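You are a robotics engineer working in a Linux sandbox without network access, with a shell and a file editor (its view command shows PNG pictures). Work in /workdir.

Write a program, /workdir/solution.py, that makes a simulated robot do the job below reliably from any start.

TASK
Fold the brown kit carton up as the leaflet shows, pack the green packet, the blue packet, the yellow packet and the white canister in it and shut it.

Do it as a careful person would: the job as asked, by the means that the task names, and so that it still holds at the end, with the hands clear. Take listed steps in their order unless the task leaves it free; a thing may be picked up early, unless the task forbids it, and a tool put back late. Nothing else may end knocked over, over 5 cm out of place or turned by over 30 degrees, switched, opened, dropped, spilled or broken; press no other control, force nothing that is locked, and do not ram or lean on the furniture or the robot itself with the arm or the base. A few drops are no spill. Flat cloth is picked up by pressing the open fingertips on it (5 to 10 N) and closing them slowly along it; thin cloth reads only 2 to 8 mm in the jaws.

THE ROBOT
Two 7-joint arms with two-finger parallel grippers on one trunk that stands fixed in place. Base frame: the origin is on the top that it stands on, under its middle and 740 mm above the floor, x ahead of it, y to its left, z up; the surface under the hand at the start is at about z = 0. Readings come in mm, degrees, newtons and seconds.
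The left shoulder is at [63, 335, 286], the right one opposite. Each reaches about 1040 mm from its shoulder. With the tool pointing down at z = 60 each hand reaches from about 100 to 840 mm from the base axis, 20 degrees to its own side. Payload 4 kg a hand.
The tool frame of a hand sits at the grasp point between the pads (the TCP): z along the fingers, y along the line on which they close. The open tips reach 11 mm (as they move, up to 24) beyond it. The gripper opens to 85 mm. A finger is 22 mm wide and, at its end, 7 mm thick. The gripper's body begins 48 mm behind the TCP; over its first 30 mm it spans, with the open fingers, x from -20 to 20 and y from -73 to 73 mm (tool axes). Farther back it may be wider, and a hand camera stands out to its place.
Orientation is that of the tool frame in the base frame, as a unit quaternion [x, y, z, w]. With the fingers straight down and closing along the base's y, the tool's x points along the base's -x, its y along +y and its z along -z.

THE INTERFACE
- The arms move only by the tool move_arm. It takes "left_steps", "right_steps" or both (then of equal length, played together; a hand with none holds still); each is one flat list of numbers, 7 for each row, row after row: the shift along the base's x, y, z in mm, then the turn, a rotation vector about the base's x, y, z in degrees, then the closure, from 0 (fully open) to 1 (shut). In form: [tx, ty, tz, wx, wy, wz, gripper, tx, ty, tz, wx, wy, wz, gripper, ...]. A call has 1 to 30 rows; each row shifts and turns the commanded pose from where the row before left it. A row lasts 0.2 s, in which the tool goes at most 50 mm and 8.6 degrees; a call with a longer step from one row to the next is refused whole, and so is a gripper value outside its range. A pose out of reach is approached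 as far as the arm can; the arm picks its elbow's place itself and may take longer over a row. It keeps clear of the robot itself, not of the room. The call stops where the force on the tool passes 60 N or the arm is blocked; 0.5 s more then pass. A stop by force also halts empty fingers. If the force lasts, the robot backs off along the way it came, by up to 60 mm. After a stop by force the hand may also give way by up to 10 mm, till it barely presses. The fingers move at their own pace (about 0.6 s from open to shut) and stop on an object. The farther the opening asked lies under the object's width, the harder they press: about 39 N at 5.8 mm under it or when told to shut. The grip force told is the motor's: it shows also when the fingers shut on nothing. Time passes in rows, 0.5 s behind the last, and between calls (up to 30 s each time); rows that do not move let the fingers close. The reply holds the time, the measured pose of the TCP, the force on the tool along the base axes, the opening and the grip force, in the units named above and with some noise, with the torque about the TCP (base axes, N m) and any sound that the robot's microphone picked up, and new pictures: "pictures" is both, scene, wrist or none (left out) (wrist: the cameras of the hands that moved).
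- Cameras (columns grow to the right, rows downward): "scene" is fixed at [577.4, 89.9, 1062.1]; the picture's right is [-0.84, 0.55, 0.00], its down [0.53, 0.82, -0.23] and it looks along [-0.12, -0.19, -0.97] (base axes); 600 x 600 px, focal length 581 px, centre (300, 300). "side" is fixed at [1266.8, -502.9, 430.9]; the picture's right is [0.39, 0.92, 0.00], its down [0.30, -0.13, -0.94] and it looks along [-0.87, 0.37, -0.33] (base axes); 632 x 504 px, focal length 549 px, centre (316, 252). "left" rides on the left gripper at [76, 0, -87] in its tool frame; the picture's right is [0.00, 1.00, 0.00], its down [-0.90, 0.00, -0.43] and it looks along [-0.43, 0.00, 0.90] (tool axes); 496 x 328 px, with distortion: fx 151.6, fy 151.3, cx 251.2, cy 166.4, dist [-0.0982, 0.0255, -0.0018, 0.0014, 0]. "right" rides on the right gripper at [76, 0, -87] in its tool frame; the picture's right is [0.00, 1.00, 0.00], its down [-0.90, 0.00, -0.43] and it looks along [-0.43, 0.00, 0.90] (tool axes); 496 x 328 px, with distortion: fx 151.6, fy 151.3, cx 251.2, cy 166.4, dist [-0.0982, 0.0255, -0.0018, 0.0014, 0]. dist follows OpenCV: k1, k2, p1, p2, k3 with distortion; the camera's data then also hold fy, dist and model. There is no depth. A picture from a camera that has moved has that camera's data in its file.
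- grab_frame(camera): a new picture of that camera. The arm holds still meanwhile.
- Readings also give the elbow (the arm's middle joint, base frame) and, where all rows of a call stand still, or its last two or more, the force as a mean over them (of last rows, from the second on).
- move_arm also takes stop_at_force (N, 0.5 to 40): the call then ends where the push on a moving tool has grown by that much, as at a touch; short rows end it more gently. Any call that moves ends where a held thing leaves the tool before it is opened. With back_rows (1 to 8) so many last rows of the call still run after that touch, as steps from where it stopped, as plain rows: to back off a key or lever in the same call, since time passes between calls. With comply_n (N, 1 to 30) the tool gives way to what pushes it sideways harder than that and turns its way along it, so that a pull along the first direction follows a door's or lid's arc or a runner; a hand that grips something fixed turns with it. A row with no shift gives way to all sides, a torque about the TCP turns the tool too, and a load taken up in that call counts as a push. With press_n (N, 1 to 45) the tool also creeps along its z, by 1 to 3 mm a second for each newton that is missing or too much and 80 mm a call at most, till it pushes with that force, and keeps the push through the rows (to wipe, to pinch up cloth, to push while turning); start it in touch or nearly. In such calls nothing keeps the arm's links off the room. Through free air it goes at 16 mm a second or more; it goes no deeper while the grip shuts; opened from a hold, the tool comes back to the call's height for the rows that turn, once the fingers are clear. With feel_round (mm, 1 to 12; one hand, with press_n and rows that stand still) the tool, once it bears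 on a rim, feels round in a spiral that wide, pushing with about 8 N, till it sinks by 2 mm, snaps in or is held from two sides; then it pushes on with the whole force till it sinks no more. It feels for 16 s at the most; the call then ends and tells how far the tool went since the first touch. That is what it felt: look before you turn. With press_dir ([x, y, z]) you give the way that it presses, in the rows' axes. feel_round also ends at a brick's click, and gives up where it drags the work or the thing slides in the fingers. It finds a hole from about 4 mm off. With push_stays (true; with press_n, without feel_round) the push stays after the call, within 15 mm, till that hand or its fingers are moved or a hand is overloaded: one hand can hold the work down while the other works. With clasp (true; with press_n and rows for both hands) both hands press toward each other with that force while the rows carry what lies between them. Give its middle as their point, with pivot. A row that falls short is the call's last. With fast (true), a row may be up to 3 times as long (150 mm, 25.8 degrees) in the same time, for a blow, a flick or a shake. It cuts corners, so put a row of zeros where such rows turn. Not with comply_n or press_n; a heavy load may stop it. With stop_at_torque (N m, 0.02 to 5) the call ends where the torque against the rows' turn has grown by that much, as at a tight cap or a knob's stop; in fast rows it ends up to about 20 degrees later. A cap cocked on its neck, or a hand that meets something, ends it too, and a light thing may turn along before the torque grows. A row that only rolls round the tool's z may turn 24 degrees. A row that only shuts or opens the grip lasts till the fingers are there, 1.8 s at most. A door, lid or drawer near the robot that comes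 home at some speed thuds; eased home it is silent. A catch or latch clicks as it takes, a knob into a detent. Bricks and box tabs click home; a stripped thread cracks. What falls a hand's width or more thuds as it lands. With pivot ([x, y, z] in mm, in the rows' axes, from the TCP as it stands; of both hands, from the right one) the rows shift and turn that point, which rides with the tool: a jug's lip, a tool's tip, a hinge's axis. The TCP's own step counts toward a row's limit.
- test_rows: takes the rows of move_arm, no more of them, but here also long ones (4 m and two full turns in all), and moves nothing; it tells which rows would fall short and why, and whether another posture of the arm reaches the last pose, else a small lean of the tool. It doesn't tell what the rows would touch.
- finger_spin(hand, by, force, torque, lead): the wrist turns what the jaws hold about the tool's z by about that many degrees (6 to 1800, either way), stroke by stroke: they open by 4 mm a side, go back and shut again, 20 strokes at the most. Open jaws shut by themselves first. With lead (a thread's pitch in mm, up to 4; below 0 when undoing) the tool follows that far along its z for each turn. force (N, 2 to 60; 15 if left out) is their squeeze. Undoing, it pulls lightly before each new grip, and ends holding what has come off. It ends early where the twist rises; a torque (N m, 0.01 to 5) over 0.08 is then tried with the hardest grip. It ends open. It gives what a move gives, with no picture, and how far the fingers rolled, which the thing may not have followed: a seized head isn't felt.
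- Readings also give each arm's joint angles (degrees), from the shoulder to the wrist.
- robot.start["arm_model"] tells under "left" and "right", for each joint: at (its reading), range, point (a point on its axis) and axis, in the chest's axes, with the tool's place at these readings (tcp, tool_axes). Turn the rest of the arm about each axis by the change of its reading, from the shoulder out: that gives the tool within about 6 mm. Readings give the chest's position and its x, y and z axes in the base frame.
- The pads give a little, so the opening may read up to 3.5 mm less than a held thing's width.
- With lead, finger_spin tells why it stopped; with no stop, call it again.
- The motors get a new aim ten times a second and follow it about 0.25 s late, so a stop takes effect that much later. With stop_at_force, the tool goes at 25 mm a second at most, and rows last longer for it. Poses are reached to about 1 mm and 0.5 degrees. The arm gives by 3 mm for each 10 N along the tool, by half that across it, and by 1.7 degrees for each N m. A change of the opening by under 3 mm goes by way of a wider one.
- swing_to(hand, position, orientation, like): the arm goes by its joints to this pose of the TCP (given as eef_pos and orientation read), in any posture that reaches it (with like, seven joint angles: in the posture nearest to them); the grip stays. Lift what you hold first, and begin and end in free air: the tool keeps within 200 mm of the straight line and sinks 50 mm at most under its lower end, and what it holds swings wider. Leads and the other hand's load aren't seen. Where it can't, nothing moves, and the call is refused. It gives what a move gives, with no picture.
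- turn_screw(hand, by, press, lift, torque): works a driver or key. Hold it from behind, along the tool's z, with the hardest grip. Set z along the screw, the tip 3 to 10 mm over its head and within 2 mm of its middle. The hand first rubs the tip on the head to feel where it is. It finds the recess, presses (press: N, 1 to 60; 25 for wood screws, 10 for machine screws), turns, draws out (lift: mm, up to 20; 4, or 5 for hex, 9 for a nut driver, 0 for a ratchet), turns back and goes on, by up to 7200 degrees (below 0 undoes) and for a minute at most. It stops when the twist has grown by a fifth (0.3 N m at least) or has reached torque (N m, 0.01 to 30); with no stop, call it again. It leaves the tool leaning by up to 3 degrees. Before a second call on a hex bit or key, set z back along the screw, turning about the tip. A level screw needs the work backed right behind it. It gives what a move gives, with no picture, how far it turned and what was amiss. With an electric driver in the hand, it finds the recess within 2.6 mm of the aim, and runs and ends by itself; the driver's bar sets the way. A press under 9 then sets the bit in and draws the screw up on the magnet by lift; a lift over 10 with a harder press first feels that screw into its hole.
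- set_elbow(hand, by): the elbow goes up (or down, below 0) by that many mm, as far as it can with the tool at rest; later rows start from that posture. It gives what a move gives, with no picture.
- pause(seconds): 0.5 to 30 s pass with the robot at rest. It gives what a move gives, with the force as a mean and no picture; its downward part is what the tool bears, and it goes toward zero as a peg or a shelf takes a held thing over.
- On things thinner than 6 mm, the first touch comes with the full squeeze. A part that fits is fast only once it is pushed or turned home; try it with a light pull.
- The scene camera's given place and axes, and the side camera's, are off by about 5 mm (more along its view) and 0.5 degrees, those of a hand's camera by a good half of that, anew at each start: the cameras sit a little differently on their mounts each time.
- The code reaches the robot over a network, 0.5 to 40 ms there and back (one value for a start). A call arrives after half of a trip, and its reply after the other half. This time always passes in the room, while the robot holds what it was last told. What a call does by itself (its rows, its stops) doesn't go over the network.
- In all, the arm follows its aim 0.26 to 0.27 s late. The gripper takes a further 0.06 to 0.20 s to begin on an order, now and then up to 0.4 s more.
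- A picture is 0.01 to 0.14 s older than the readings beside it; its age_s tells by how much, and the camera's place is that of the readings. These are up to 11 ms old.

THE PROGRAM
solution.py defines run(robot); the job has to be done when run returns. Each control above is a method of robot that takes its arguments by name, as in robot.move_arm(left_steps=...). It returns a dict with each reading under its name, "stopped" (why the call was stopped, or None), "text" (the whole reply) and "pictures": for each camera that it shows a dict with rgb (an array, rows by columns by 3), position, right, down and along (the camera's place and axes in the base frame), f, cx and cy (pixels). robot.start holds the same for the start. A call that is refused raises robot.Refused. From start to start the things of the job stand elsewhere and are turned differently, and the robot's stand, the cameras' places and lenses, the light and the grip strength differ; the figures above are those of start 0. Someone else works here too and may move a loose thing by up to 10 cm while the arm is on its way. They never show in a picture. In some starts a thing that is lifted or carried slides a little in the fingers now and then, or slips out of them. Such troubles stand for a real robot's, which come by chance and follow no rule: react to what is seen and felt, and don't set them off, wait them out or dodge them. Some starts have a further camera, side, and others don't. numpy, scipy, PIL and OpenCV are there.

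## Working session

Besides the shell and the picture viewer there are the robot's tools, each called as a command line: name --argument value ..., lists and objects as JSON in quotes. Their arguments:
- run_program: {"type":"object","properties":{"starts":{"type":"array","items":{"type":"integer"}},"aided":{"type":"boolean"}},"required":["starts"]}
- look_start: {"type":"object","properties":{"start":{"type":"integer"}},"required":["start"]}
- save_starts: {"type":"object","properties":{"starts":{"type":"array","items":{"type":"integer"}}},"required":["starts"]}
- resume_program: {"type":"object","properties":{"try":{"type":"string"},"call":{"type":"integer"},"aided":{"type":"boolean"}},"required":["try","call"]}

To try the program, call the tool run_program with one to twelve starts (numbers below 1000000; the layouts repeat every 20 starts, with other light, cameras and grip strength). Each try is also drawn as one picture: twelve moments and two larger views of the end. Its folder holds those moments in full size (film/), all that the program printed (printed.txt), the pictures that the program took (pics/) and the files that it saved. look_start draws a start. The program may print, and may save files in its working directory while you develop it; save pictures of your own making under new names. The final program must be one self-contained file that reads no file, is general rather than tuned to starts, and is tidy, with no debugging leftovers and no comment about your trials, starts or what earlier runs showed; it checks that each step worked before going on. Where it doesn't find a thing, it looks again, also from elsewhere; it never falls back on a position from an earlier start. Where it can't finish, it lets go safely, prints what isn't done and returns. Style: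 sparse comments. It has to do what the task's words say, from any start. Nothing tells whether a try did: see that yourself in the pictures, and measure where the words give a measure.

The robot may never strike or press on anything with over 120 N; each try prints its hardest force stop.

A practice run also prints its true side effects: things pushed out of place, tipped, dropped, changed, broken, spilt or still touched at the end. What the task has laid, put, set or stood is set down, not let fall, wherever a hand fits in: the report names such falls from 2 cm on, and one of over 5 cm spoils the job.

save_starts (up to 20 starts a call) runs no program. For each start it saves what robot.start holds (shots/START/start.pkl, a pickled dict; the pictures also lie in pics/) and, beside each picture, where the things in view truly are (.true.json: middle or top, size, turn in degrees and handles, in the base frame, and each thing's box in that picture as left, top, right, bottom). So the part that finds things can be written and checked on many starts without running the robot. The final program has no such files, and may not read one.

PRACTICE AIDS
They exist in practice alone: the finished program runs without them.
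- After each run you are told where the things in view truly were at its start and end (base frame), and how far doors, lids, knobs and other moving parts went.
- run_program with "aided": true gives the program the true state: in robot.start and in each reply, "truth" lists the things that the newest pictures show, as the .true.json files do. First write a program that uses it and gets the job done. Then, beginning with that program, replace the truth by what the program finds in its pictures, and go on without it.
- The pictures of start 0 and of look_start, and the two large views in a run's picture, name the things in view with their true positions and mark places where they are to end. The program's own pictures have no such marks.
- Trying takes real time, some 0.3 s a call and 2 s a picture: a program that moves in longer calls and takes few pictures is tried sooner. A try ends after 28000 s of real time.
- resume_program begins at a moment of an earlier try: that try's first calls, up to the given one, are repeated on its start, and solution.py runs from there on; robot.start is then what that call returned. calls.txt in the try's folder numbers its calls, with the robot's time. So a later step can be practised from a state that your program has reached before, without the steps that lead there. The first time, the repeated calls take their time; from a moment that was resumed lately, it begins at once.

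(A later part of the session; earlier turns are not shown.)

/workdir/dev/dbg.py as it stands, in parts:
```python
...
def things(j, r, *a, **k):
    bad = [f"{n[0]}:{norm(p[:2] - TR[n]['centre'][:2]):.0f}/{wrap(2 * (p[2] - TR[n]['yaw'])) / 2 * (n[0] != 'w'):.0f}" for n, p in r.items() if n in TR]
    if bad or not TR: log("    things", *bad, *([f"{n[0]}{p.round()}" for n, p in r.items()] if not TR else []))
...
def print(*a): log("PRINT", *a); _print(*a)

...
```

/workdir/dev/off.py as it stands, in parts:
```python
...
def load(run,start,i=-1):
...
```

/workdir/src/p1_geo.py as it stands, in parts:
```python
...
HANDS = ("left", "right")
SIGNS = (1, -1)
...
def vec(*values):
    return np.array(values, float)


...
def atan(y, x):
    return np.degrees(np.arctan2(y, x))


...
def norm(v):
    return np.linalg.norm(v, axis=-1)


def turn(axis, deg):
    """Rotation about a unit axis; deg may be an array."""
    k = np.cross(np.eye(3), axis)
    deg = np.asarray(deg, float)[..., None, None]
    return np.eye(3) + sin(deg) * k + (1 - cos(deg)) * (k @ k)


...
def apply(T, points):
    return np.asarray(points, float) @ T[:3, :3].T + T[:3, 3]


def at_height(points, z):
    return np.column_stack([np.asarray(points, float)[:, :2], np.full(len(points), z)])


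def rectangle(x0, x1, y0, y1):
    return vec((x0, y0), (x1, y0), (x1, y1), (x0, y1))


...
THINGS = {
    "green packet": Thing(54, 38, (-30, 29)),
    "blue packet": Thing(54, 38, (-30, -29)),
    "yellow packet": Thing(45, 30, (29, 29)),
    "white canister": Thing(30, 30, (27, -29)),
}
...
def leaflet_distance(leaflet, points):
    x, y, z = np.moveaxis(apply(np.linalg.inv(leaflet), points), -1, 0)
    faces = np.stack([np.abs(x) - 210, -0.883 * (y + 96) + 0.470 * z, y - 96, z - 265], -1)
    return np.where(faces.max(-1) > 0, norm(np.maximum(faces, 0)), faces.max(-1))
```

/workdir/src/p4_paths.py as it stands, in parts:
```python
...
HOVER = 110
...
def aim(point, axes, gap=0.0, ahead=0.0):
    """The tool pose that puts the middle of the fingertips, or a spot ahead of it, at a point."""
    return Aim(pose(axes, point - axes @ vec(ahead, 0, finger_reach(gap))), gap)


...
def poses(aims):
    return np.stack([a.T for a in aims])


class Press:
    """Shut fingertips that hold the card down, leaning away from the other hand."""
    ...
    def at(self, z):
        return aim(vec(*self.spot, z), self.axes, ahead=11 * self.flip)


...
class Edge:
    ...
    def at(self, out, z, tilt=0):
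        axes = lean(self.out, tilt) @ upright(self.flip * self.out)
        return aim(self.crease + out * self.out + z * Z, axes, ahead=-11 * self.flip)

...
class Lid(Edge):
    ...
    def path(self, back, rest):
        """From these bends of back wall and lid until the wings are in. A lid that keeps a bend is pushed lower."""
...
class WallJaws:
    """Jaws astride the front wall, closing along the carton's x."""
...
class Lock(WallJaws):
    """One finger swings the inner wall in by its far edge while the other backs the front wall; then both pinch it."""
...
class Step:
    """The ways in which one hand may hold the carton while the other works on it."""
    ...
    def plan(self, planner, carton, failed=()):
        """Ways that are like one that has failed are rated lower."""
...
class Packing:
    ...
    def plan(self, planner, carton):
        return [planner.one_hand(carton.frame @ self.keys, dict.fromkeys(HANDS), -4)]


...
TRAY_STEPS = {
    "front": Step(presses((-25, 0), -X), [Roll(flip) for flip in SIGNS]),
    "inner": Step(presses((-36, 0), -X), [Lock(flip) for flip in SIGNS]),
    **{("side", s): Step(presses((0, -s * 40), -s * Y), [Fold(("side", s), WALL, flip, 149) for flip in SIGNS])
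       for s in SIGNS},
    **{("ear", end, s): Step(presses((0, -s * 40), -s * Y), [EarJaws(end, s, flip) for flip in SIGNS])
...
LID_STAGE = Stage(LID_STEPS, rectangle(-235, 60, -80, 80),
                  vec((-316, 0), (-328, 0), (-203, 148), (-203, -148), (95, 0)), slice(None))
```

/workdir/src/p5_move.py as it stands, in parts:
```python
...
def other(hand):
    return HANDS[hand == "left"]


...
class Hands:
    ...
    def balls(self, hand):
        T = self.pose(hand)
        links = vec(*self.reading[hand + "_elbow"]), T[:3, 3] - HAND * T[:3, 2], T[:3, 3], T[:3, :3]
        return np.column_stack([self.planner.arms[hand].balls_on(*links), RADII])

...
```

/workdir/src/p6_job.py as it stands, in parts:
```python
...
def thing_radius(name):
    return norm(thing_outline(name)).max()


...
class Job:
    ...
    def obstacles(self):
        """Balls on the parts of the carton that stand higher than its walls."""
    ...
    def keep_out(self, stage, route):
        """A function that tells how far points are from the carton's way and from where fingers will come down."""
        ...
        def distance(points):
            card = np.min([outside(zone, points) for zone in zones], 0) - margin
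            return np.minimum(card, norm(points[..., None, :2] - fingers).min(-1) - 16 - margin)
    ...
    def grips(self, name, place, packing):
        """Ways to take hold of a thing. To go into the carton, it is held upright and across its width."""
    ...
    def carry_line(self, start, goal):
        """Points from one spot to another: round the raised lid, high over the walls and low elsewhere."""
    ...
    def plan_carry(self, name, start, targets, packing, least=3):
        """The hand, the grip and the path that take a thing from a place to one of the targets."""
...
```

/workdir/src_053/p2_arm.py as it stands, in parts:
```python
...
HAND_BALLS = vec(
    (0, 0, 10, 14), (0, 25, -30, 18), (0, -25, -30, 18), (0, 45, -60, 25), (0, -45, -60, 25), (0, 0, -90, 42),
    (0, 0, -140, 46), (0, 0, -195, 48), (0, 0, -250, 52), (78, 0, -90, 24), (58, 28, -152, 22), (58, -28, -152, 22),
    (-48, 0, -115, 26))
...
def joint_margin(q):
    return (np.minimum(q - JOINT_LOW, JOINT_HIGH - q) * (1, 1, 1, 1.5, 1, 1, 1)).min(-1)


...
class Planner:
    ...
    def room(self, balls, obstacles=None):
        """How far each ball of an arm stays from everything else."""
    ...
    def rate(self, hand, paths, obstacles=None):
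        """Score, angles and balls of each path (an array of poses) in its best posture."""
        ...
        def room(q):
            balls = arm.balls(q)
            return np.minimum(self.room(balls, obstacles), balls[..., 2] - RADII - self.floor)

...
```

```bash
cd /workdir; cat tmp/t5.py tmp/lk.py dev/off.py; for s in 204 317; do echo "== $s"; awk '/^STEP 9/{f=1} f' runs/058_start$s/log.txt | grep -v "      do\|  ! " | cut -c1-200 | grep -v " look a" | head -50; done
```

```text
import sys; sys.path.insert(0,'/workdir/dev')
from off import *
from multiprocessing import Pool
def edge(st):
    L=st%20
    if L in (3,4,9,17): e={3:487,4:510,9:552,17:500}[L]; return lambda p:p[0]<e
    if L in (10,11): return lambda p:p[0]<628
    e={1:630,6:610,7:630,13:600,15:600,16:600,19:600}.get(L,640); return lambda p:p[0]+p[1]<e
def one(a):
    run,st=a; j=load(run,st,1); on=edge(st); out=[]
    for stage in (TRAY_STAGE,LID_STAGE)[:int(sys.argv[1])]:
        R={}; t=time.time(); n=0
        try:
            while True:
                p,w=j.best_station(stage,list(stage.steps),R); pts=apply(on_table(*p),at_height(stage.support,0))
                while 0<j.table.doubt(pts).max()<np.inf:
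                    s=pts[j.table.doubt(pts).argmax(),:2]; j.table.learn(s,on(s)); n+=1
                if j.table.doubt(pts).max()==0: break
            sc={k[0]:round(v) for k,v in R.items() if k[1:]==tuple(p)}
            out+=[p,'score',min(sc.values()),min(sc,key=sc.get),'inner',sc.get('inner'),'probes',n,'way',len(w[0]),[n[0] for n in j.in_the_way(j.keep_out(stage,w[0]))],'%.0fs'%(time.time()-t)]
            j.carton=j.carton.moved(p).bent(LOCKED); j.set=LOCKED
        except GiveUp as e: out+=[e,n]; break
    print(st,*out,flush=True)
with Pool(2) as P: P.map(one,[(57,s) for s in (202,204,205,214,300,301,303,306,307,310,317,318)]+[(55,s) for s in (208,209,211,212,213,215,216,219)],1)
import sys; sys.path.insert(0,"/workdir/dev")
from off import *
def hb(T): return apply(T,HAND_BALLS[:,:3])
R=HAND_BALLS[:,3]
L=Lock(1)
for spot,tilt in (((-36,0),22),):
  for flip in (1,-1):
    H=Press(spot,-X,tilt,flip)
    out=[]
    for k in L.over(False)[-2:]+L.down+L.pinch:
        d=norm(hb(H.at(0).T)[:,None]-hb(k.T))-R[:,None]-R; i,j=np.unravel_index(d.argmin(),d.shape); out.append(f'{d.min():.0f}({i},{j})')
    print(spot,tilt,flip,*out)
import sys,pickle,glob,time,numpy as np
sys.path.insert(0,'/workdir/dev')
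np.set_printoptions(precision=1,suppress=True,linewidth=200)
g={}
for f in sorted(glob.glob('/workdir/src/p*.py')): exec(compile(open(f).read(),f,'exec'),g)
globals().update(g)
def load(run,start,i=-1):
    S=pickle.load(open(f'/workdir/runs/{run:03d}_start{start}/state.pkl','rb')); k=S['hist'][i]
    st=pickle.load(open(f'/workdir/shots/{start%20}/start.pkl','rb')); st.update({a:b for a,b in S['start'].items() if a!='pictures'})
    class R: start=st
    j=Job(R()); j.carton=Carton(*k['carton']); j.table=Table(k['table'][0]); j.table.brinks=[b[0] if isinstance(b,tuple) else b for b in k["table"][1]]
    j.things,j.packed=k['things'],k['packed']; j.planner.leaflet,j.planner.floor=k['leaflet'],55
    if k['i']>8: j.set=LOCKED; j.carton=j.carton.bent(LOCKED)
    for h in HANDS: put(j,h,j.planner.arms[h].poised(j.planner.arms[h].side*70,330,375))
    return j
def put(j,h,q):
    a=j.planner.arms[h]; e,w,p,ax=a.links(q); r=j.hands.reading=dict(j.hands.reading)
    r[h+'_eef_pos']=p; r[h+'_orientation']=Rotation.from_matrix(ax).as_quat(); r[h+'_elbow']=e; r[h+'_joint angles']=q*a.signs
def pairgap(a,b):
    d=norm(a[:,None]-b)-RADII[:,None]-RADII; i,k=np.unravel_index(d.argmin(),d.shape); return round(d.min()),int(i),int(k)
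import json,os
def views_of(j,run,start,first,count=4):
    """views from saved pictures numbered first.. ; arms taken as parked"""
    d=f'/workdir/runs/{run:03d}_start{start}'; S=pickle.load(open(d+'/state.pkl','rb')); cams=S['hist'][-1]['cams']; V=[]
    for n in range(first,first+count):
        for f in glob.glob(f'{d}/pics/{n:03d}_*.png'):
            name=f.split('_')[-1][:-4]; p=json.load(open(f[:-3]+'json')); p['rgb']=cv2.imread(f)[...,::-1]
            c=Camera(name,p); c.error,c.cast=cams[name]
            body=np.vstack([j.hands.balls(h)[len(HAND_BALLS)*(h==name):] for h in HANDS] if name not in HANDS else [np.zeros((1,4))])
            body[:,3]=np.minimum(body[:,3]+7,62)*(name not in HANDS)*j.mask
            v=View(c,p,body); v.sort_out(j.planner.leaflet); v.rgb=p['rgb']; V.append(v)
    return V
Job.mask=0
def overlay(V,carton,f='/workdir/tmp/m.png',size=480,reach=4):
    ims=[]
    for v in V:
        uv=v.project(np.vstack([s.reshape(-1,3) for s in carton.slabs().values()])); uv=uv[np.isfinite(uv).all(1)]
        c=(uv.min(0)+uv.max(0))/2; w=np.ptp(uv,axis=0).max()*0.55+5; s=size/(2*w); M=np.array([[s,0,size/2-s*c[0]],[0,s,size/2-s*c[1]]])
        im=cv2.warpAffine(v.rgb[...,::-1].copy(),M,(size,size),flags=cv2.INTER_CUBIC); im=cv2.convertScaleAbs(im,alpha=1.4); raw=im.copy()
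        for sl in carton.slabs().values():
            p=v.project(sl[1])
            if np.isfinite(p).all(): cv2.polylines(im,[np.round(p@M[:,:2].T+M[:,2]).astype(np.int32)],True,(0,255,0),1)
        panel,pts,nrm,seen,n=measure_edges(v,carton,reach); p=v.project(panel_points(carton,panel,pts)); q=p+nrm*(seen-(p*nrm).sum(1))[:,None]
        for a in q@M[:,:2].T+M[:,2]: cv2.circle(im,tuple(np.round(a).astype(int)),2,(0,0,255),-1)
        ims.append(np.vstack([raw,im]))
    cv2.imwrite(f,np.hstack(ims))
== 204
STEP 9 call 455 t=807 real=1007 creasing the wings ('wing', 1) 5 76
  station [ 270. -300. -120.] {'w+': 27, 'ba': 19, 'w-': 27, 'li': 26, 'fl': 21, 'pa': 29}
  probe [ 456.8 -136.5] True
    things g:2/1 b:1/2 y:1/-1 w:1/-0
  engage left right Press F [-5.  7. 32.]
    things g:2/1 b:1/2 y:2/-1 w:2/-0
STEP 10 call 513 t=924 real=1136 creasing the wings ('wing', -1) 5 76
  engage right left Press F [-6. -5. 35.]
    things g:2/1 b:1/2 y:1/2 w:1/-0
STEP 11 call 543 t=984 real=1217 creasing the flap flap 0 30
  engage right left Press F [-7. -6. 42.]
    things g:2/1 b:1/2 y:1/-1 w:1/-0
STEP 12 call 573 t=1036 real=1287 raising the back wall
  engage right left WallJaws F [ 0. -0.  0.]
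    things g:2/1 b:2/2 y:2/-1 w:1/-0
STEP 13 call 602 t=1100 real=1358 packing the green packet green packet
    things g:2/1 b:2/2 y:1/-1 w:1/-0
  carry green packet [ 312.7 -458.5   59.9] [ 313.9 -287.5  240.4]
    things g:0/1 b:1/2 y:1/2 w:3/-0
    things g:1/0
STEP 14 call 624 t=1136 real=1398 packing the blue packet blue packet
    things b:1/2 y:1/-1 w:1/-0
PRINT Setback: the blue packet cannot be gripped where it lies
    things b:1/2 y:2/-1 w:1/-0
PRINT Setback: the blue packet cannot be gripped where it lies
    things b:1/2 y:2/-1 w:1/-0
PRINT Setback: the blue packet cannot be gripped where it lies
    things b:1/2 y:2/-1 w:1/-0
PRINT Setback: the blue packet cannot be gripped where it lies
PRINT FAILED 14 packing the blue packet ['blue packet'] GiveUp('the blue packet cannot be gripped where it lies')
== 317
STEP 9 call 345 t=655 real=877 creasing the wings ('wing', 1) 5 76
  station [ 270. -300. -120.] {'w-': 27, 'w+': 27, 'li': 26, 'ba': 19, 'fl': 21, 'pa': 29}
  probe [ 456.8 -136.5] True
  carry green packet [ 211.6 -477.4   32.9] [ 175.  -525.    32.9]
    things g:2/0 b:1/1 y:1/-0 w:1/-0
    things g:1/-0 b:1/1 y:1/0 w:1/-0
  carry blue packet [ 298.5 -514.6  -88. ] [ 200. -625.  -88.]
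    things g:0/-1 b:1/1 y:1/-0 w:1/-0
    things g:1/-0 b:1/-4 y:1/-0 w:1/-0
  carry white canister [232.4 -63.4   0. ] [ 175. -100.    0.]
    things g:1/-0 b:1/-0 y:1/0 w:1/-0
    things g:1/-0 b:1/-1 y:1/0 w:0/-0
    things g:1/-0 b:1/-1 y:1/0 w:0/-0
  engage left right Press F [-3.  8. 33.]
    things g:1/-0 b:1/-4 y:1/0 w:0/-0
STEP 10 call 458 t=843 real=1092 creasing the wings ('wing', -1) 5 76
  engage right left Press F [-6. -4. 35.]
    things g:1/-0 b:1/-1 y:1/-0 w:0/-0
STEP 11 call 486 t=895 real=1161 creasing the flap flap 0 30
  engage right left Press F [-4. -3. 41.]
    things g:1/-0 b:1/-4 y:1/-0 w:0/-0
STEP 12 call 514 t=944 real=1224 raising the back wall
  engage right left WallJaws F [-0. -0.  0.]
    things g:1/-1 b:1/-4 y:1/0 w:0/-0
STEP 13 call 543 t=1008 real=1304 packing the green packet green packet
    things g:1/-1 b:1/-4 y:1/0 w:0/-0
PRINT Setback: the green packet cannot be gripped where it lies
    things g:1/-1 b:1/-4 y:1/0 w:0/-0
PRINT Setback: the green packet cannot be gripped where it lies
    things g:1/-1 b:1/-4 y:1/0 w:0/-0
PRINT Setback: the green packet cannot be gripped where it lies
    things g:1/-1 b:1/-4 y:1/0 w:0/-0
PRINT Setback: the green packet cannot be gripped where it lies
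PRINT FAILED 13 packing the green packet ['green packet'] GiveUp('the green packet cannot be gripped where it lies')
```

```bash
cd /workdir; cat > tmp/pk.py <<'E'
import sys; sys.path.insert(0,'/workdir/dev')
from off import *
for st,step,name in ((204,14,'blue packet'),(317,13,'green packet')):
    j=load(58,st,step); place=j.things[name][1]
    print(st,j.carton.place,{k:v[1] for k,v in j.things.items()},'leaflet',j.planner.leaflet[:2,3],atan(j.planner.leaflet[1,0],j.planner.leaflet[0,0]), j.planner.arms['right'].shoulder)
    print(' local',apply(np.linalg.inv(j.carton.frame),vec(*place[:2],0)))
    for packing in (True,False):
        G=list(j.grips(name,place,packing)); print(' packing',packing,len(G))
        for g in G:
            P=poses([aim(vec(*place[:2],z),g.axes) for z in (120,g.z)])[None]
            out=[]
            for h in HANDS:
                sc,q,b=j.planner.rate(h,P,j.obstacles()); r=j.planner.room(b[0],j.obstacles())
                out+=[h[0],'%.0f'%sc[0],q[0,1].round(),'jm%.0f'%joint_margin(q[0]).min(),'room%.0f@%d'%(np.nan_to_num(r,nan=99).min(),np.nan_to_num(r,nan=99).min(0).argmin())] if h=='right' else ['l%.0f'%sc[0]]
            print('  ',round(atan(g.axes[1,1],g.axes[0,1])),g.axes[:,2].round(1),g.gap,*out)
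E
OMP_NUM_THREADS=1 python3 tmp/pk.py; ls runs/058_start317/pics | tail -3
```

```text
204 [ 273.7 -301.   240.3] {'blue packet': array([ 176.5, -436.2,  -68. ]), 'yellow packet': array([ 222.1, -528.3,  -24. ]), 'white canister': array([ 149.9, -578.3,    0. ])} leaflet [ -40. -656.] 102.0 [  60.  -329.8  285.9]
 local [165.7 -17.5   0. ]
 packing True 2
   -158 [ 0.  0. -1.] 62 l-99 r -23 [ -59.   32.   25.  160. -124.   16.  155.] jm-22 room36@12
   22 [ 0.  0. -1.] 62 l-99 r -23 [ -59.   32.   25.  160. -124.   16.  -25.] jm-22 room15@9
 packing False 20
   -158 [ 0.  0. -1.] 62 l-99 r -23 [ -59.   32.   25.  160. -124.   16.  155.] jm-22 room36@12
   -158 [ 0.1 -0.3 -1. ] 62 l-28 r -99 [nan nan  0. nan nan nan nan] jmnan room7@7
   -158 [-0.1  0.3 -1. ] 62 l-99 r 4 [-53.  33.   0. 142.  12.  23.   4.] jm4 room74@12
   -158 [ 0.2 -0.5 -0.8] 62 l-38 r -99 [nan nan  0. nan nan nan nan] jmnan room-29@7
   -158 [-0.2  0.5 -0.8] 62 l-99 r 24 [-56.  41.   0. 129.  10.  43.   3.] jm24 room96@0
   22 [ 0.  0. -1.] 62 l-99 r -23 [ -59.   32.   25.  160. -124.   16.  -25.] jm-22 room15@9
   22 [-0.1  0.3 -1. ] 62 l-99 r 3 [ -71.   35.   25.  142.  -20.   24. -141.] jm4 room46@9
   22 [ 0.1 -0.3 -1. ] 62 l-28 r -99 [nan nan  0. nan nan nan nan] jmnan room-23@11
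   22 [-0.2  0.5 -0.8] 62 l-99 r 23 [ -91.   54.   50.  129.  -33.   51. -126.] jm24 room76@9
   22 [ 0.2 -0.5 -0.8] 62 l-38 r -99 [nan nan  0. nan nan nan nan] jmnan room-34@11
   -68 [ 0.  0. -1.] 78 l-99 r -23 [ -59.   32.   25.  160. -124.   16.   65.] jm-22 room39@4
   -68 [ 0.3  0.1 -1. ] 78 l-99 r -99 [-82.  37.   0. 163. 129.  23. 124.] jm-27 room26@4
   -68 [-0.3 -0.1 -1. ] 78 l-99 r -5 [-18.  32.   0. 148. -40.  18.   1.] jm-5 room55@4
   -68 [ 0.5  0.2 -0.8] 78 l-99 r -19 [-139.   57.   50.  156.  -95.   12.  -23.] jm-17 room21@4
   -68 [-0.5 -0.2 -0.8] 78 l-99 r 12 [ -8.  41.   0. 137. -28.  35.  -2.] jm12 room70@4
   112 [ 0.  0. -1.] 78 l-99 r -24 [-25.  32. -25. 160. 124.  16. -14.] jm-22 room38@10
   112 [-0.3 -0.1 -1. ] 78 l-99 r -6 [  1.  35. -25. 148.   7.  13. 130.] jm-5 room55@3
   112 [ 0.3  0.1 -1. ] 78 l-99 r -27 [-82.  37.   0. 163. 129.  23. -56.] jm-27 room26@3
   112 [-0.5 -0.2 -0.8] 78 l-99 r 11 [ 11.  43. -25. 137.  -2.  31. 148.] jm12 room70@3
   112 [ 0.5  0.2 -0.8] 78 l-99 r -17 [-107.   45.    0.  156.   88.   25.  -42.] jm-17 room21@3
317 [ 272.8 -299.1 -119.4] {'green packet': array([ 174.9, -525.7,   32. ]), 'blue packet': array([ 199.2, -626.7,   88. ]), 'yellow packet': array([242.3,  64.2,  76. ]), 'white canister': array([ 175.2, -100.2,    0. ])} leaflet [ -28. -680.] 102.0 [  60.  -329.8  285.7]
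 local [245.5  26.1   0. ]
 packing True 2
   -58 [ 0.  0. -1.] 62 l-99 r -3 [-60.  29.   0. 147.   0.   4. -92.] jm-3 room102@4
   122 [ 0.  0. -1.] 62 l-99 r -3 [-60.  29.   0. 147.   0.   4.  88.] jm-3 room77@9
 packing False 20
   -58 [ 0.  0. -1.] 62 l-99 r -3 [-60.  29.   0. 147.   0.   4. -92.] jm-3 room102@4
   -58 [ 0.3  0.2 -1. ] 62 l-99 r 3 [ -84.   33.    0.  143.   53.   20. -168.] jm3 room68@12
   -58 [-0.3 -0.2 -1. ] 62 l-99 r 2 [-35.  32.   0. 144. -57.  20. -10.] jm2 room103@4
   -58 [ 0.5  0.3 -0.8] 62 l-99 r 14 [-116.   43.   25.  135.   21.   26. -147.] jm14 room34@12
   -58 [-0.5 -0.3 -0.8] 62 l-99 r 12 [-20.  41.   0. 137. -49.  35.  -3.] jm12 room107@4
   122 [ 0.  0. -1.] 62 l-99 r -3 [-60.  29.   0. 147.   0.   4.  88.] jm-3 room77@9
   122 [-0.3 -0.2 -1. ] 62 l-99 r 2 [-35.  32.   0. 144. -57.  20. 170.] jm2 room103@3
   122 [ 0.3  0.2 -1. ] 62 l-99 r 3 [-84.  33.   0. 143.  53.  20.  12.] jm3 room38@9
   122 [-0.5 -0.3 -0.8] 62 l-99 r 10 [ -2.  43. -25. 137. -25.  24. 149.] jm12 room107@3
   122 [ 0.5  0.3 -0.8] 62 l-99 r 9 [-98.  41.   0. 135.  46.  36.   5.] jm14 room9@9
   32 [ 0.  0. -1.] 78 l-99 r -3 [ -78.   31.   25.  147.  -69.   13. -110.] jm-3 room71@9
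   32 [-0.2  0.3 -1. ] 78 l-99 r 17 [ -94.   46.   50.  129.  -44.   48. -133.] jm18 room96@4
   32 [ 0.2 -0.3 -1. ] 78 l-99 r -99 [-61.  42.   0. 168. 179.  48.  -2.] jm-35 room13@13
   32 [-0.3  0.5 -0.8] 78 l-99 r 22 [ -91.   57.   50.  114.  -36.   66. -139.] jm23 room98@4
   32 [ 0.3 -0.5 -0.8] 78 l-82 r -99 [nan nan  0. nan nan nan nan] jmnan room-6@8
   -148 [ 0.  0. -1.] 78 l-99 r -3 [-60.  29.   0. 147.   0.   4.  -2.] jm-3 room89@3
   -148 [ 0.2 -0.3 -1. ] 78 l-99 r -99 [-61.  42.   0. 168. 179.  48. 178.] jm-35 room13@13
   -148 [-0.2  0.3 -1. ] 78 l-99 r 25 [-59.  35.   0. 129.  -1.  34.  -1.] jm25 room96@3
   -148 [ 0.3 -0.5 -0.8] 78 l-82 r -99 [nan nan  0. nan nan nan nan] jmnan room-6@8
   -148 [-0.3  0.5 -0.8] 78 l-99 r 28 [-59.  45.   0. 114.  -1.  54.  -0.] jm46 room98@3
589_left.png
590_side.json
590_side.png
```

```bash
cd /workdir; cat > tmp/pk2.py <<'E'
import sys; sys.path.insert(0,'/workdir/dev')
from off import *
for st,step,name in ((204,14,'blue packet'),(317,13,'green packet')):
    j=load(58,st,step); start=j.things[name][1]; self=j
    print(st,'known',j.table.known.round().tolist(),j.table.brinks)
    slots = [vec(*apply(self.carton.frame, vec(*THINGS[name].slot, 0))[:2], self.carton.place[2])]
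    around = self.keep_out(LID_STAGE, [self.carton.place]); distance=lambda p: around(p)-30
    spots = vec(*itertools.product(range(0, 800, 25), range(-750, 751, 25)))
    room = distance(spots) - thing_radius(name) - 12
    for spot in [place for n, place in self.things.values() if n != name]:
        room = np.minimum(room, norm(spots - spot[:2]) - 85)
    room = np.minimum(room, norm(spots[:, None] - self.planner.feet).min(1) - 190)
    room = np.minimum(room, leaflet_distance(self.planner.leaflet, at_height(spots, 60)) - 110)
    cost = np.where(room > 0, norm(spots - start[:2]) - 2 * np.minimum(room, 25), np.inf)
    pads = spots[:, None] + rectangle(-30, 30, -30, 30)
    for _ in range(30):
        doubt = self.table.doubt(pads.reshape(-1, 2)).reshape(-1, 4).max(1)
        total = cost + 2 * doubt + 60 * (doubt > 0); i = total.argmin()
        if np.isinf(total[i]): break
        targets = [vec(*spots[i], start[2] + spin) for spin in (0, 45, -45, 90)]
        t2 = [target for target in targets if self.plan_carry(name, target, slots, True, 8)]
        print('  ',spots[i],round(doubt[i]),len(t2),bool(t2 and self.plan_carry(name, start, t2, False)),bool(self.plan_carry(name, start, targets, False)))
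        cost[norm(spots - spots[i]) < 55] = np.inf
E
OMP_NUM_THREADS=1 python3 tmp/pk2.py
```

```text
204 known [[483.0, 103.0], [90.0, 360.0], [30.0, 360.0], [-30.0, 30.0], [-58.0, -476.0], [17.0, -828.0], [85.0, -813.0], [315.0, -491.0], [343.0, -445.0], [460.0, -139.0], [476.0, 20.0], [483.0, 97.0]] [array([550.2,  19.6]), array([515.2,  59.6]), array([280., 355.])]
   [ 150. -150.] 0 0 False True
   [ 325. -500.] 55 0 False True
   [ 175. -675.] 35 0 False True
   [ 225. -625.] 46 0 False True
   [ 275. -600.] 72 0 False True
   [ 325. -575.] 99 0 False True
   [ 375. -475.] 84 0 False True
   [ 250. -675.] 96 0 False True
   [ 400. -425.] 85 0 False True
   [200.  50.] 0 0 False True
   [300.  50.] 0 0 False False
   [250.  75.] 0 0 False False
   [ 200. -725.] 84 0 False True
   [350.  25.] 0 0 False False
   [ 375. -550.] 125 0 False True
   [ 300. -650.] 122 0 False True
   [325. 100.] 0 0 False False
   [175. 125.] 0 0 False True
   [375.  75.] 0 0 False False
   [275. 125.] 0 0 False False
   [225. 150.] 0 0 False False
   [ 350. -625.] 148 0 False True
   [125. 150.] 0 0 False True
   [250. 200.] 0 0 False False
   [ 275. -725.] 145 0 False True
   [425. 100.] 7 0 False False
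   [ 400. -600.] 174 0 False True
   [300. 175.] 2 0 False False
   [350. 150.] 8 0 False False
   [ 325. -700.] 171 0 False True
317 known [[486.0, -254.0], [460.0, -133.0], [90.0, 360.0], [30.0, 360.0], [-30.0, 30.0], [-46.0, -500.0], [29.0, -852.0], [97.0, -837.0], [318.0, -541.0], [456.0, -331.0], [486.0, -260.0]] [array([ 517.9, -256.7]), array([ 517.9, -216.7])]
   [ 175. -525.] 0 0 False True
   [ 225. -500.] 0 0 False True
   [ 275. -525.] 0 0 False True
   [ 325. -500.] 25 0 False True
   [ 300. -575.] 48 0 False True
   [ 175. -725.] 37 0 False True
   [ 350. -550.] 73 0 False True
   [ 375. -475.] 53 0 False True
   [ 300. -650.] 92 0 False True
   [ 400. -425.] 46 0 False True
   [ 250. -700.] 82 0 False True
   [ 225. -750.] 92 0 False True
   [ 400. -525.] 101 0 False True
   [ 350. -625.] 118 0 False True
   [ 450. -375.] 61 0 False True
   [ 450. -450.] 102 0 False True
   [ 300. -725.] 137 0 False True
   [ 400. -600.] 143 0 False True
   [ 350. -700.] 162 0 False True
   [ 450. -550.] 157 0 False True
   [175. 150.] 0 0 False True
   [ 400. -675.] 188 0 False True
   [325.  25.] 29 0 False False
   [ 450. -625.] 198 0 False True
   [ 375. -750.] 212 0 False True
   [225. 175.] 39 0 False False
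   [ 475. -325.] 204 0 False True
   [350.  75.] 79 0 False False
   [ 425. -725.] 237 0 False True
   [275. 150.] 64 0 False False
```

```bash
cd /workdir; python3 - <<'E'
import cv2,glob,numpy as np
a=[cv2.imread(sorted(glob.glob(f'runs/058_start{s}/pics/*_scene.png'))[-1]) for s in (204,317)]
cv2.imwrite('tmp/m.png',np.hstack(a))
E
```

```text
(no output)
```

View /workdir/tmp/m.png

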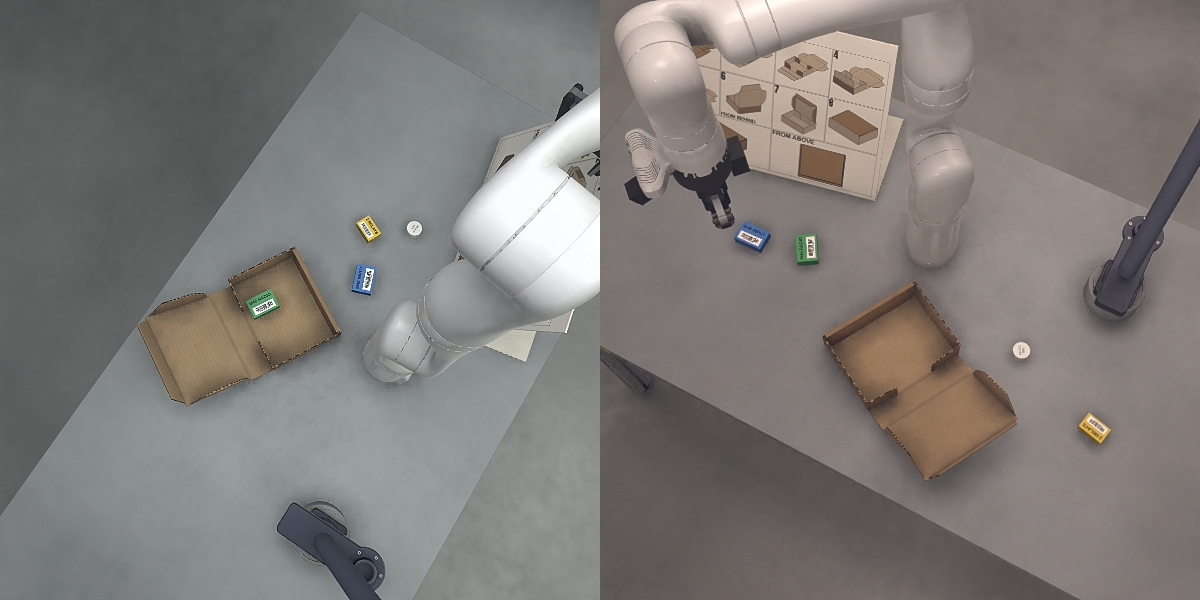

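```bash
cd /workdir; cat > tmp/pk3.py <<'E'
import sys; sys.path.insert(0,'/workdir/dev')
from off import *
j=self=load(58,204,14); name='blue packet'
slots = [vec(*apply(self.carton.frame, vec(*THINGS[name].slot, 0))[:2], self.carton.place[2])]
print(slots,j.carton.bends)
oh=j.one_hand
def spy(paths,cost=0):
    P=np.stack(paths)
    for h in HANDS:
        ob=np.vstack([j.obstacles(), j.hands.balls(other(h))])
        sc,q,b=j.planner.rate(h,P,ob)
        for k in range(len(P)):
            r=np.nan_to_num(j.planner.room(b[k],ob),nan=99)
            print('   ',h,k,'%.0f'%sc[k],'jm',joint_margin(q[k]).round(),'room',r.min(1).round(),r.argmin(1)) if h=='left' else None
    return oh(paths,cost)
j.one_hand=spy
for p in ((300,50,-68),(200,50,-68),(300,50,-23)):
    print(p,j.carry_line(vec(*p),slots[0]).round().tolist()); print(bool(j.plan_carry(name,vec(*p),slots,True,8)))
E
OMP_NUM_THREADS=1 python3 tmp/pk3.py
```

```text
[array([ 263.4, -260.5,  240.3])] {'base': 0.0, 'front': 90, 'top': 90, 'inner': 90, 'back': np.float64(28.339714588389256), 'lid': 0.0, 'flap': np.float64(46.705020625142986), ('side', 1): 89, ('wing', 1): np.float64(87.20583487833859), ('ear', 1, 1): 90, ('ear', -1, 1): np.float64(87.23796698397345), ('side', -1): 89, ('wing', -1): np.float64(83.52677726792561), ('ear', 1, -1): 90, ('ear', -1, -1): np.float64(90.08217023552108)}
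(300, 50, -68) [[300.0, 50.0, 34.0], [256.0, 70.0, 34.0], [233.0, 21.0, 34.0], [211.0, -28.0, 68.0], [188.0, -77.0, 68.0], [166.0, -126.0, 68.0], [143.0, -175.0, 68.0], [121.0, -224.0, 68.0], [158.0, -242.0, 68.0], [211.0, -251.0, 68.0], [263.0, -261.0, 68.0]]
    left 0 -22 jm [45. 36. 37. 25. 33. 45. 56. 68. 67. 62. 59. 56. 52. 59.] room [ 82.   5.  10.  48.  34.  54.  40.  56.  30. -22.  -6.  33.  78.  71.] [ 9  9  9  9  9  4  4  4  9  9 10 10 10  3]
    left 1 1 jm [45. 36. 37. 25. 33. 45. 56. 68. 67. 62. 59. 52. 44. 44.] room [82.  5. 10. 44. 23. 44. 45. 62. 54.  1.  5. 45. 89. 48.] [ 9  9  9  9  9  9  9  9 13 13 12 13  9  9]
    left 2 -20 jm [ 5. 32. 24. 25. 33. 45. 56. 62. 56. 51. 48. 46. 42. 48.] room [ 92.  34.  47.  79.  59.  66.  60.  78.  47. -12. -19.  24.  78.  71.] [ 0 12 12 12 12  9  9  0 11 11  9  9 10  3]
    left 3 -2 jm [14. 14. 14. 15. 13. 11. 11. 12. 13. 15. 24. 34. 44. 44.] room [92. 34. 47. 80. 68. 54. 40. 56. 52. -2.  9. 45. 89. 48.] [ 0 12 12 12  3  3  3  3 12 12 13 13  9  9]
False
(200, 50, -68) [[200.0, 50.0, 34.0], [188.0, 8.0, 34.0], [175.0, -35.0, 34.0], [162.0, -78.0, 34.0], [150.0, -121.0, 34.0], [137.0, -164.0, 34.0], [124.0, -206.0, 68.0], [132.0, -237.0, 68.0], [176.0, -245.0, 68.0], [220.0, -253.0, 68.0], [263.0, -261.0, 68.0]]
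    left 0 -19 jm [31. 20. 22. 31. 41. 52. 64. 74. 64. 60. 58. 55. 52. 59.] room [ 95.  45.  49.  31.  29.  45.  49.  35.  -5. -19.   6.  41.  78.  71.] [ 3  3  3  3  3  3  4  9  9 10 10 10 10  3]
    left 1 -5 jm [31. 20. 22. 31. 41. 52. 64. 74. 64. 60. 58. 53. 44. 44.] room [95. 45. 49. 38. 38. 39. 46. 58. 17. -5. 16. 52. 89. 48.] [ 3  3  3  3  9  9  9  9 13 13 12 13  9  9]
    left 2 -20 jm [ 2. 20. 20. 31. 41. 52. 64. 70. 61. 57. 55. 53. 49. 56.] room [ 95.  45.  49.  38.  25.  19.  54.  59.  13. -19.  -9.  32.  78.  71.] [ 4  4  4  4  9  9  9 13 11 11  9  9 10  3]
    left 3 -5 jm [-0. -0. -0. -0.  1.  3.  5.  8. 11. 16. 26. 35. 44. 44.] room [95. 45. 49. 31. 29. 45. 49. 59. 15. -5. 20. 52. 89. 48.] [ 4  4  4  4  4  4  3 12 12 13 13 13  9  9]
False
(300, 50, -23) [[300.0, 50.0, 34.0], [256.0, 70.0, 34.0], [233.0, 21.0, 34.0], [211.0, -28.0, 68.0], [188.0, -77.0, 68.0], [166.0, -126.0, 68.0], [143.0, -175.0, 68.0], [121.0, -224.0, 68.0], [158.0, -242.0, 68.0], [211.0, -251.0, 68.0], [263.0, -261.0, 68.0]]
    left 0 -15 jm [45. 36. 37. 25. 33. 45. 56. 68. 67. 62. 59. 56. 52. 59.] room [ 81.  41.  47.  58.  23.  46.  51.  57.  39. -15.  -4.  35.  78.  71.] [ 1  3  3  9  9  9  4  4 10 10 10 10 10  3]
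    left 1 1 jm [45. 36. 37. 25. 33. 45. 56. 68. 67. 56. 51. 48. 44. 44.] room [81. 41. 47. 79. 46. 47. 49. 57. 54.  1.  4. 45. 89. 48.] [ 1  3  3  9  9  9  9  9 13 13 12 13  9  9]
    left 2 -20 jm [21. 21. 21. 25. 33. 45. 56. 68. 67. 62. 59. 56. 52. 59.] room [ 81.  41.  47.  81.  58.  58.  64.  76.  38. -15. -20.  28.  78.  71.] [ 2  4  4  4  9  4  2  2 11 11  9  9 10  3]
    left 3 -51 jm [-2. 24. 17. 25. 26. 19. 22. 25. 29. 32. 44. 46. 42. 48.] room [ 81.  41.  47.  85.  52.  43.  11. -18. -41. -47. -35.  -0.  28.  18.] [ 2  4  4 12 19 19 19 19 19 19 19 19 20 20]
False
```

```bash
cd /workdir; cat > tmp/lk2.py <<'E'
import sys; sys.path.insert(0,"/workdir/dev")
from off import *
class Brace(Press):
    def __init__(self, spot, toward, tilt, flip, side, topflip, toptilt, y=62):
        super().__init__(spot, toward, tilt, flip)
        self.top = Press((63, side * y), side * Y, toptilt, topflip)
        self.keys += [self.top.at(HOVER), self.top.at(45)]
L=[Lock(f) for f in SIGNS]; n=len(L[0].keys)
tog=[(1,k) for k in range(n)]+[(2,n-1),(3,n-1)]
A=[Brace((-36,s*30),s*Y,t,f,s,f,t) for t in (28,20) for s in SIGNS for f in SIGNS]
B=[Brace((-36,0),turn(Z,sk)@-X,t,f,s,f,tt) for sk,t in ((0,22),(35,22),(-35,22),(0,10)) for f in SIGNS for s in SIGNS for tt in (28,)]
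C=[Brace((-36,s*20),turn(Z,-s*sk)@-X,t,f,s,f,t) for sk,t in ((60,26),(45,26)) for s in SIGNS for f in SIGNS]
for c in C: c.top=Press((63,np.sign(c.spot[1])*70),(c.axes[:,2]*(-1,-1,0))/norm(c.axes[:2,2]),26,c.flip); c.keys[2:]=[c.top.at(HOVER),c.top.at(45)]
steps={'old':TRAY_STEPS['inner'],'A':Step(A,L,tog),'B':Step(B,L,tog),'C':Step(C,L,tog)}
for run,st in [(58,s) for s in (202,204,205,214,300,301,303,306,307,310,317,318)]+[(55,s) for s in (208,209,211,212,213,215,216,219)]:
    try: j=load(run,st,8)
    except IndexError: j=load(run,st,-1)
    out=[]
    for k,s in steps.items():
        h,w=s.plan(j.planner,j.carton); out.append(f'{k} {w.score:.0f} {h.hand[0]}{h.index}/{w.index}')
    print(st,j.carton.place.round(),*out,sep='  ')
E
OMP_NUM_THREADS=1 python3 tmp/lk2.py
```

```text
202  [394. -97.  59.]  old 25 r2/1  A -3 r2/0  B -3 r1/0  C 2 r2/0
204  [413.  44. 326.]  old 26 l2/0  A -3 l0/1  B -3 l0/1  C 2 l0/1
205  [473.  14.  36.]  old 26 r0/1  A -3 r2/0  B -3 r1/0  C 2 r2/0
214  [498. -29.  45.]  old 28 r2/1  A -3 r2/0  B -3 r1/0  C 2 r2/0
300  [436. -65.  29.]  old 24 r4/1  A -3 r2/0  B -3 r1/0  C 2 r2/0
301  [461. -47.  58.]  old 28 r2/1  A -3 r2/0  B -0 r12/0  C 2 r2/0
303  [411.  30. 323.]  old 27 l2/0  A -3 l0/1  B -3 l0/1  C 2 l0/1
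306  [393. -10.  20.]  old 27 r4/0  A -3 r2/0  B -3 r1/0  C 2 r2/0
307  [396.  23.   8.]  old 20 r0/0  A -3 r2/0  B -3 r1/0  C 2 r2/0
310  [ 509. -133.  176.]  old 28 r4/0  A -3 l2/0  B -3 l5/0  C 2 l2/0
317  [ 395. -276.    3.]  old 16 l4/0  A -3 l0/1  B -36 l10/0  C 2 l0/1
318  [439. -84.  40.]  old 25 r2/1  A -3 r2/0  B -3 r1/0  C 2 r2/0
208  [376. -69.  64.]  old 27 r2/1  A -3 r2/0  B -3 r1/0  C 2 r2/0
209  [480. -41. 323.]  old 26 l0/0  A -3 l0/1  B -3 l0/1  C 2 l0/1
211  [472. -92. 188.]  old 28 r4/0  A -2 l2/0  B -2 l1/0  C -2 l2/0
212  [407. -25.  14.]  old 19 r0/0  A -3 r2/0  B -3 r1/0  C 2 r2/0
213  [411. -99.  50.]  old 23 r2/0  A -3 r2/0  B -3 r1/0  C 2 r2/0
215  [402. -59.  24.]  old 27 r4/1  A -3 r2/0  B -3 r1/0  C 2 r2/0
216  [392.  -6.   9.]  old 19 r0/0  A -3 r2/0  B -3 r1/0  C 2 r2/0
219  [405.  22.   7.]  old 17 r0/0  A -3 r2/0  B -3 r1/0  C 2 r2/0
```

```bash
cd /workdir; cat > tmp/lk3.py <<'E'
import sys; sys.path.insert(0,"/workdir/dev")
from off import *
def hb(T): return apply(T,np.vstack([HAND_BALLS[:,:3],[0,0,-311]]))
R=np.r_[HAND_BALLS[:,3],62]
for lf in (1,-1):
  for ly in (0,-20):
    k=WallJaws(lf,ly).at(68.5,16,9)
    for flip in (1,-1):
      out=[]
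      for y in (55,70,80):
        for tilt in (22,30,38):
          H=Press((63,y),Y,tilt,flip)
          d=norm(hb(H.at(45).T)[:,None]-hb(k.T))-R[:,None]-R; i,j=np.unravel_index(d.argmin(),d.shape); out.append(f'{y}/{tilt}:{d.min():.0f}({i},{j})')
      print('lockflip',lf,'ly',ly,'flip',flip,*out)
E
OMP_NUM_THREADS=1 python3 tmp/lk3.py
```

```text
lockflip 1 ly 0 flip 1 55/22:-39(5,9) 55/30:-34(5,9) 55/38:-25(5,9) 70/22:-31(5,9) 70/30:-22(5,9) 70/38:-11(5,9) 80/22:-23(5,9) 80/30:-13(5,9) 80/38:-1(5,9)
lockflip 1 ly 0 flip -1 55/22:-53(9,6) 55/30:-34(5,9) 55/38:-25(5,9) 70/22:-39(9,6) 70/30:-22(9,11) 70/38:-20(9,11) 80/22:-29(9,6) 80/30:-23(9,11) 80/38:-14(9,11)
lockflip 1 ly -20 flip 1 55/22:-27(5,9) 55/30:-17(5,9) 55/38:-6(5,9) 70/22:-15(5,9) 70/30:-3(5,9) 70/38:9(5,9) 80/22:-6(5,9) 80/30:6(5,9) 80/38:19(5,9)
lockflip 1 ly -20 flip -1 55/22:-34(9,6) 55/30:-23(9,11) 55/38:-18(9,11) 70/22:-21(9,11) 70/30:-20(9,11) 70/38:-7(9,11) 80/22:-22(9,11) 80/30:-14(9,11) 80/38:2(9,11)
lockflip -1 ly 0 flip 1 55/22:-28(5,12) 55/30:-13(5,12) 55/38:2(5,12) 70/22:-13(5,12) 70/30:2(5,12) 70/38:17(5,12) 80/22:-3(5,12) 80/30:12(5,12) 80/38:27(5,12)
lockflip -1 ly 0 flip -1 55/22:-53(9,6) 55/30:-34(9,6) 55/38:-15(9,12) 70/22:-39(9,6) 70/30:-19(9,6) 70/38:-9(9,12) 80/22:-29(9,6) 80/30:-15(9,12) 80/38:-3(9,12)
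lockflip -1 ly -20 flip 1 55/22:-8(5,12) 55/30:7(5,12) 55/38:22(5,12) 70/22:5(12,12) 70/30:21(12,12) 70/38:37(5,12) 80/22:12(12,12) 80/30:29(12,12) 80/38:46(12,12)
lockflip -1 ly -20 flip -1 55/22:-34(9,6) 55/30:-16(9,12) 55/38:-6(9,12) 70/22:-21(9,12) 70/30:-10(9,12) 70/38:5(9,12) 80/22:-18(9,12) 80/30:-4(9,12) 80/38:13(9,12)
```

```bash
cd /workdir; for s in 202 204 205 214 300 301 303 306 307 310 317 318; do echo "== $s"; awk '/^STEP 8/{f=1} /^STEP 9/{f=0} f' runs/058_start$s/log.txt | grep -E "      do|click|PRINT" | grep -v "w0.0" | sed -E 's/q3 [-0-9>]+ q6 [-0-9]+ //; s/oF \[[^]]*\]//; s/\[[^]]*\]$//; s/^ +do [0-9]+ . \[[^]]*\] //; s/F \[ *[-0-9.]+ +[-0-9.]+ +([-0-9]+)\.\]/F\1/; s/fr=([0-9]+)\.[0-9] to=([0-9]+)\.[0-9] in=([0-9]+)\.[0-9]/\1,\2,\3/; s/.*click.*sound.*/CLICK/; s/.*sound.*click.*/CLICK/' | tr -s ' ' | head -17 | tr '\n' '|' | cut -c1-520; echo; done
```

```text
== 202
F43 w0.1 50,33,1 |F0 w62.1 50,33,1 |F4 w63.1 91,62,15 |F3 w39.2 88,96,34 |F2 w31.8 88,96,44 |F1 w21.9 88,96,63 |F28 w21.2 88,94,65 |F8 w21.2 88,93,66 |F0 w32.4 88,91,54 |F-2 w17.9 88,80,86 |F26 w16.3 88,76,92 |F3 w15.3 89,74,95 |F1 w31.9 87,74,73 |F-6 w8.9 89,71,108 | ! 329 move_arm |F8 w8.9 89,81,98 |F-7 w8.9 89,81,98 |

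== 204
F-0 w62.4 50,30,1 |F4 w63.8 91,64,12 |F4 w40.0 90,98,30 |F4 w32.1 90,98,44 |F1 w22.0 88,96,63 |F26 w21.0 88,93,67 |F6 w21.0 88,92,68 |F1 w32.4 87,87,57 |F-2 w18.5 88,82,84 |F28 w16.4 88,76,92 |F5 w13.6 89,71,102 |F-0 w31.3 89,70,104 |F0 w9.2 89,70,109 |F8 w9.2 89,79,100 |F-8 w9.2 89,79,100 |F-1 w50.3 89,79,99 |PRINT Setback: the tabs did not click home|

== 205
F33 w0.1 50,30,1 |F0 w61.9 50,30,1 |F4 w63.4 91,64,14 |F4 w38.8 88,95,35 |F4 w32.0 88,97,46 |F-0 w22.6 88,96,63 |F28 w22.2 88,93,66 |F8 w21.5 88,92,67 |F3 w32.2 87,83,62 |F0 w19.7 88,85,78 |F28 w15.8 88,76,93 |F4 w15.3 89,72,99 |F-1 w32.4 89,70,104 |F-2 w9.3 90,71,108 | ! 354 move_arm |F11 w9.3 89,80,99 |F-2 w9.3 89,80,99 |

== 214
F0 w62.0 50,30,1 |F5 w63.1 91,58,19 |F3 w39.2 88,74,58 |F3 w30.1 87,78,69 |F-0 w9.3 90,70,109 |F16 w9.3 90,72,107 |F-0 w9.3 90,72,107 |F-2 w32.9 87,56,90 |F-3 w9.3 90,66,113 |F18 w9.3 90,68,111 |F0 w9.3 90,68,111 |F1 w32.4 87,58,88 |F-2 w9.2 90,65,113 |F14 w9.3 90,67,112 |F0 w9.3 90,68,111 |F0 w50.0 51,43,67 |PRINT Setback: the tabs did not click home|

== 300
F0 w62.5 50,30,1 |F4 w63.1 91,61,16 |F3 w39.6 90,88,41 |F4 w32.1 88,97,45 |F2 w21.5 88,94,65 |F30 w18.9 88,84,80 |F9 w15.3 88,76,93 |F-0 w32.0 89,69,107 |F1 w9.3 90,71,108 |F17 w9.6 90,79,100 |F-0 w9.6 90,79,100 |F-0 w31.6 89,79,99 |F0 w9.0 90,80,100 |F12 w9.0 89,80,100 |F-2 w9.0 89,80,100 |F-0 w49.9 89,80,98 |PRINT Setback: the tabs did not click home|

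== 301
F33 w0.2 50,31,1 |F-0 w62.5 50,31,1 |F4 w63.6 91,62,14 |F5 w39.5 90,98,29 |F6 w32.7 90,98,41 |F2 w21.2 88,96,63 |F28 w20.7 88,93,66 |F8 w20.7 88,93,67 |F2 w32.1 88,90,55 |F-2 w19.8 88,87,75 |F26 w18.9 88,84,80 |F4 w18.4 88,83,82 |F-2 w32.3 87,80,66 |F-2 w18.0 88,80,86 |F24 w16.9 88,77,90 |F4 w15.9 88,76,93 |F1 w50.5 51,55,53 |

== 303
F0 w61.9 50,31,1 |F5 w63.4 91,57,22 |F2 w39.4 90,76,56 |F1 w32.1 87,81,64 |F-2 w9.0 90,71,108 |F19 w9.0 90,74,105 |F1 w9.0 90,75,105 |F-1 w31.3 89,74,104 |F-1 w8.9 90,74,105 |F20 w8.9 90,75,104 |F-1 w8.9 90,75,104 |F0 w31.7 89,74,104 |F-0 w9.2 90,75,105 |F18 w9.2 90,76,104 |F-1 w9.2 89,76,104 |F0 w50.4 89,75,103 |PRINT Setback: the tabs did not click home|

== 306
F37 w0.1 50,31,1 |F0 w62.2 50,31,1 |F3 w62.9 90,67,12 |F2 w39.8 90,98,32 |F3 w31.9 90,98,46 |F1 w22.2 88,96,63 |F30 w21.3 88,92,68 |F7 w21.3 88,91,69 |F-1 w32.1 87,87,58 |F1 w20.7 88,88,74 |F31 w19.0 88,84,81 |F7 w19.0 88,83,82 |F3 w32.6 87,80,66 |F-5 w9.3 90,71,108 | ! 328 move_arm |F10 w9.3 89,82,98 |F-9 w9.3 89,82,98 |

== 307
F0 w61.6 50,30,1 |F2 w62.8 91,66,13 |F4 w39.2 90,98,33 |F4 w32.1 90,98,47 |F2 w22.5 88,96,63 |F30 w21.5 88,93,67 |F8 w21.5 88,92,68 |F2 w31.8 88,90,57 |F2 w21.4 88,92,69 |F29 w20.0 88,86,76 |F6 w19.4 88,85,78 |F2 w32.6 87,81,65 |F-3 w15.9 89,74,96 |F18 w11.0 89,69,108 |F0 w11.0 89,69,108 |F-0 w49.7 89,69,108 |PRINT Setback: the tabs did not click home|

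== 310
F28 w0.1 39,45,1 |F0 w62.0 39,45,1 |F5 w65.0 63,98,4 |F10 w43.1 72,93,13 |F14 w36.5 72,91,17 |F15 w30.8 62,90,21 |F19 w36.8 43,100,17 |F3 w35.2 42,100,16 |F6 w38.2 45,100,16 |F6 w35.0 39,102,16 |F22 w35.0 40,103,15 |F3 w35.0 35,105,15 |F5 w38.5 39,102,14 |F3 w35.0 33,102,14 |F18 w35.0 34,106,14 |F1 w35.0 32,105,14 |F0 w50.9 40,63,8 |

== 317
F22 w0.2 50,30,1 |F0 w61.6 50,30,1 |F5 w62.8 91,60,17 |F3 w39.6 88,96,34 |F3 w32.6 88,97,45 |F2 w22.0 88,95,63 |F37 w21.7 88,93,67 |F10 w21.0 88,92,68 |F1 w32.1 87,89,56 |F-1 w19.4 88,85,78 |F27 w13.3 89,71,103 |F-1 w9.1 89,71,109 |F-1 w31.7 89,75,103 |F0 w9.7 89,76,103 | ! 328 move_arm |F11 w9.4 89,81,99 |F-6 w9.4 89,81,99 |

== 318
F0 w62.3 52,31,1 |F2 w65.0 91,53,6 |F9 w46.6 89,67,9 |F7 w43.8 83,80,10 |F4 w41.9 82,88,10 |F17 w37.6 85,91,23 |F3 w34.9 85,92,18 |F5 w39.2 89,86,12 |F4 w34.7 86,93,15 |F23 w35.2 87,96,16 |F3 w35.2 87,96,15 |F4 w39.1 87,88,12 |F5 w34.5 85,90,15 |F18 w35.3 86,92,22 |F4 w35.3 86,92,19 |F-0 w50.9 52,56,9 |PRINT Setback: the tabs did not click home|
```

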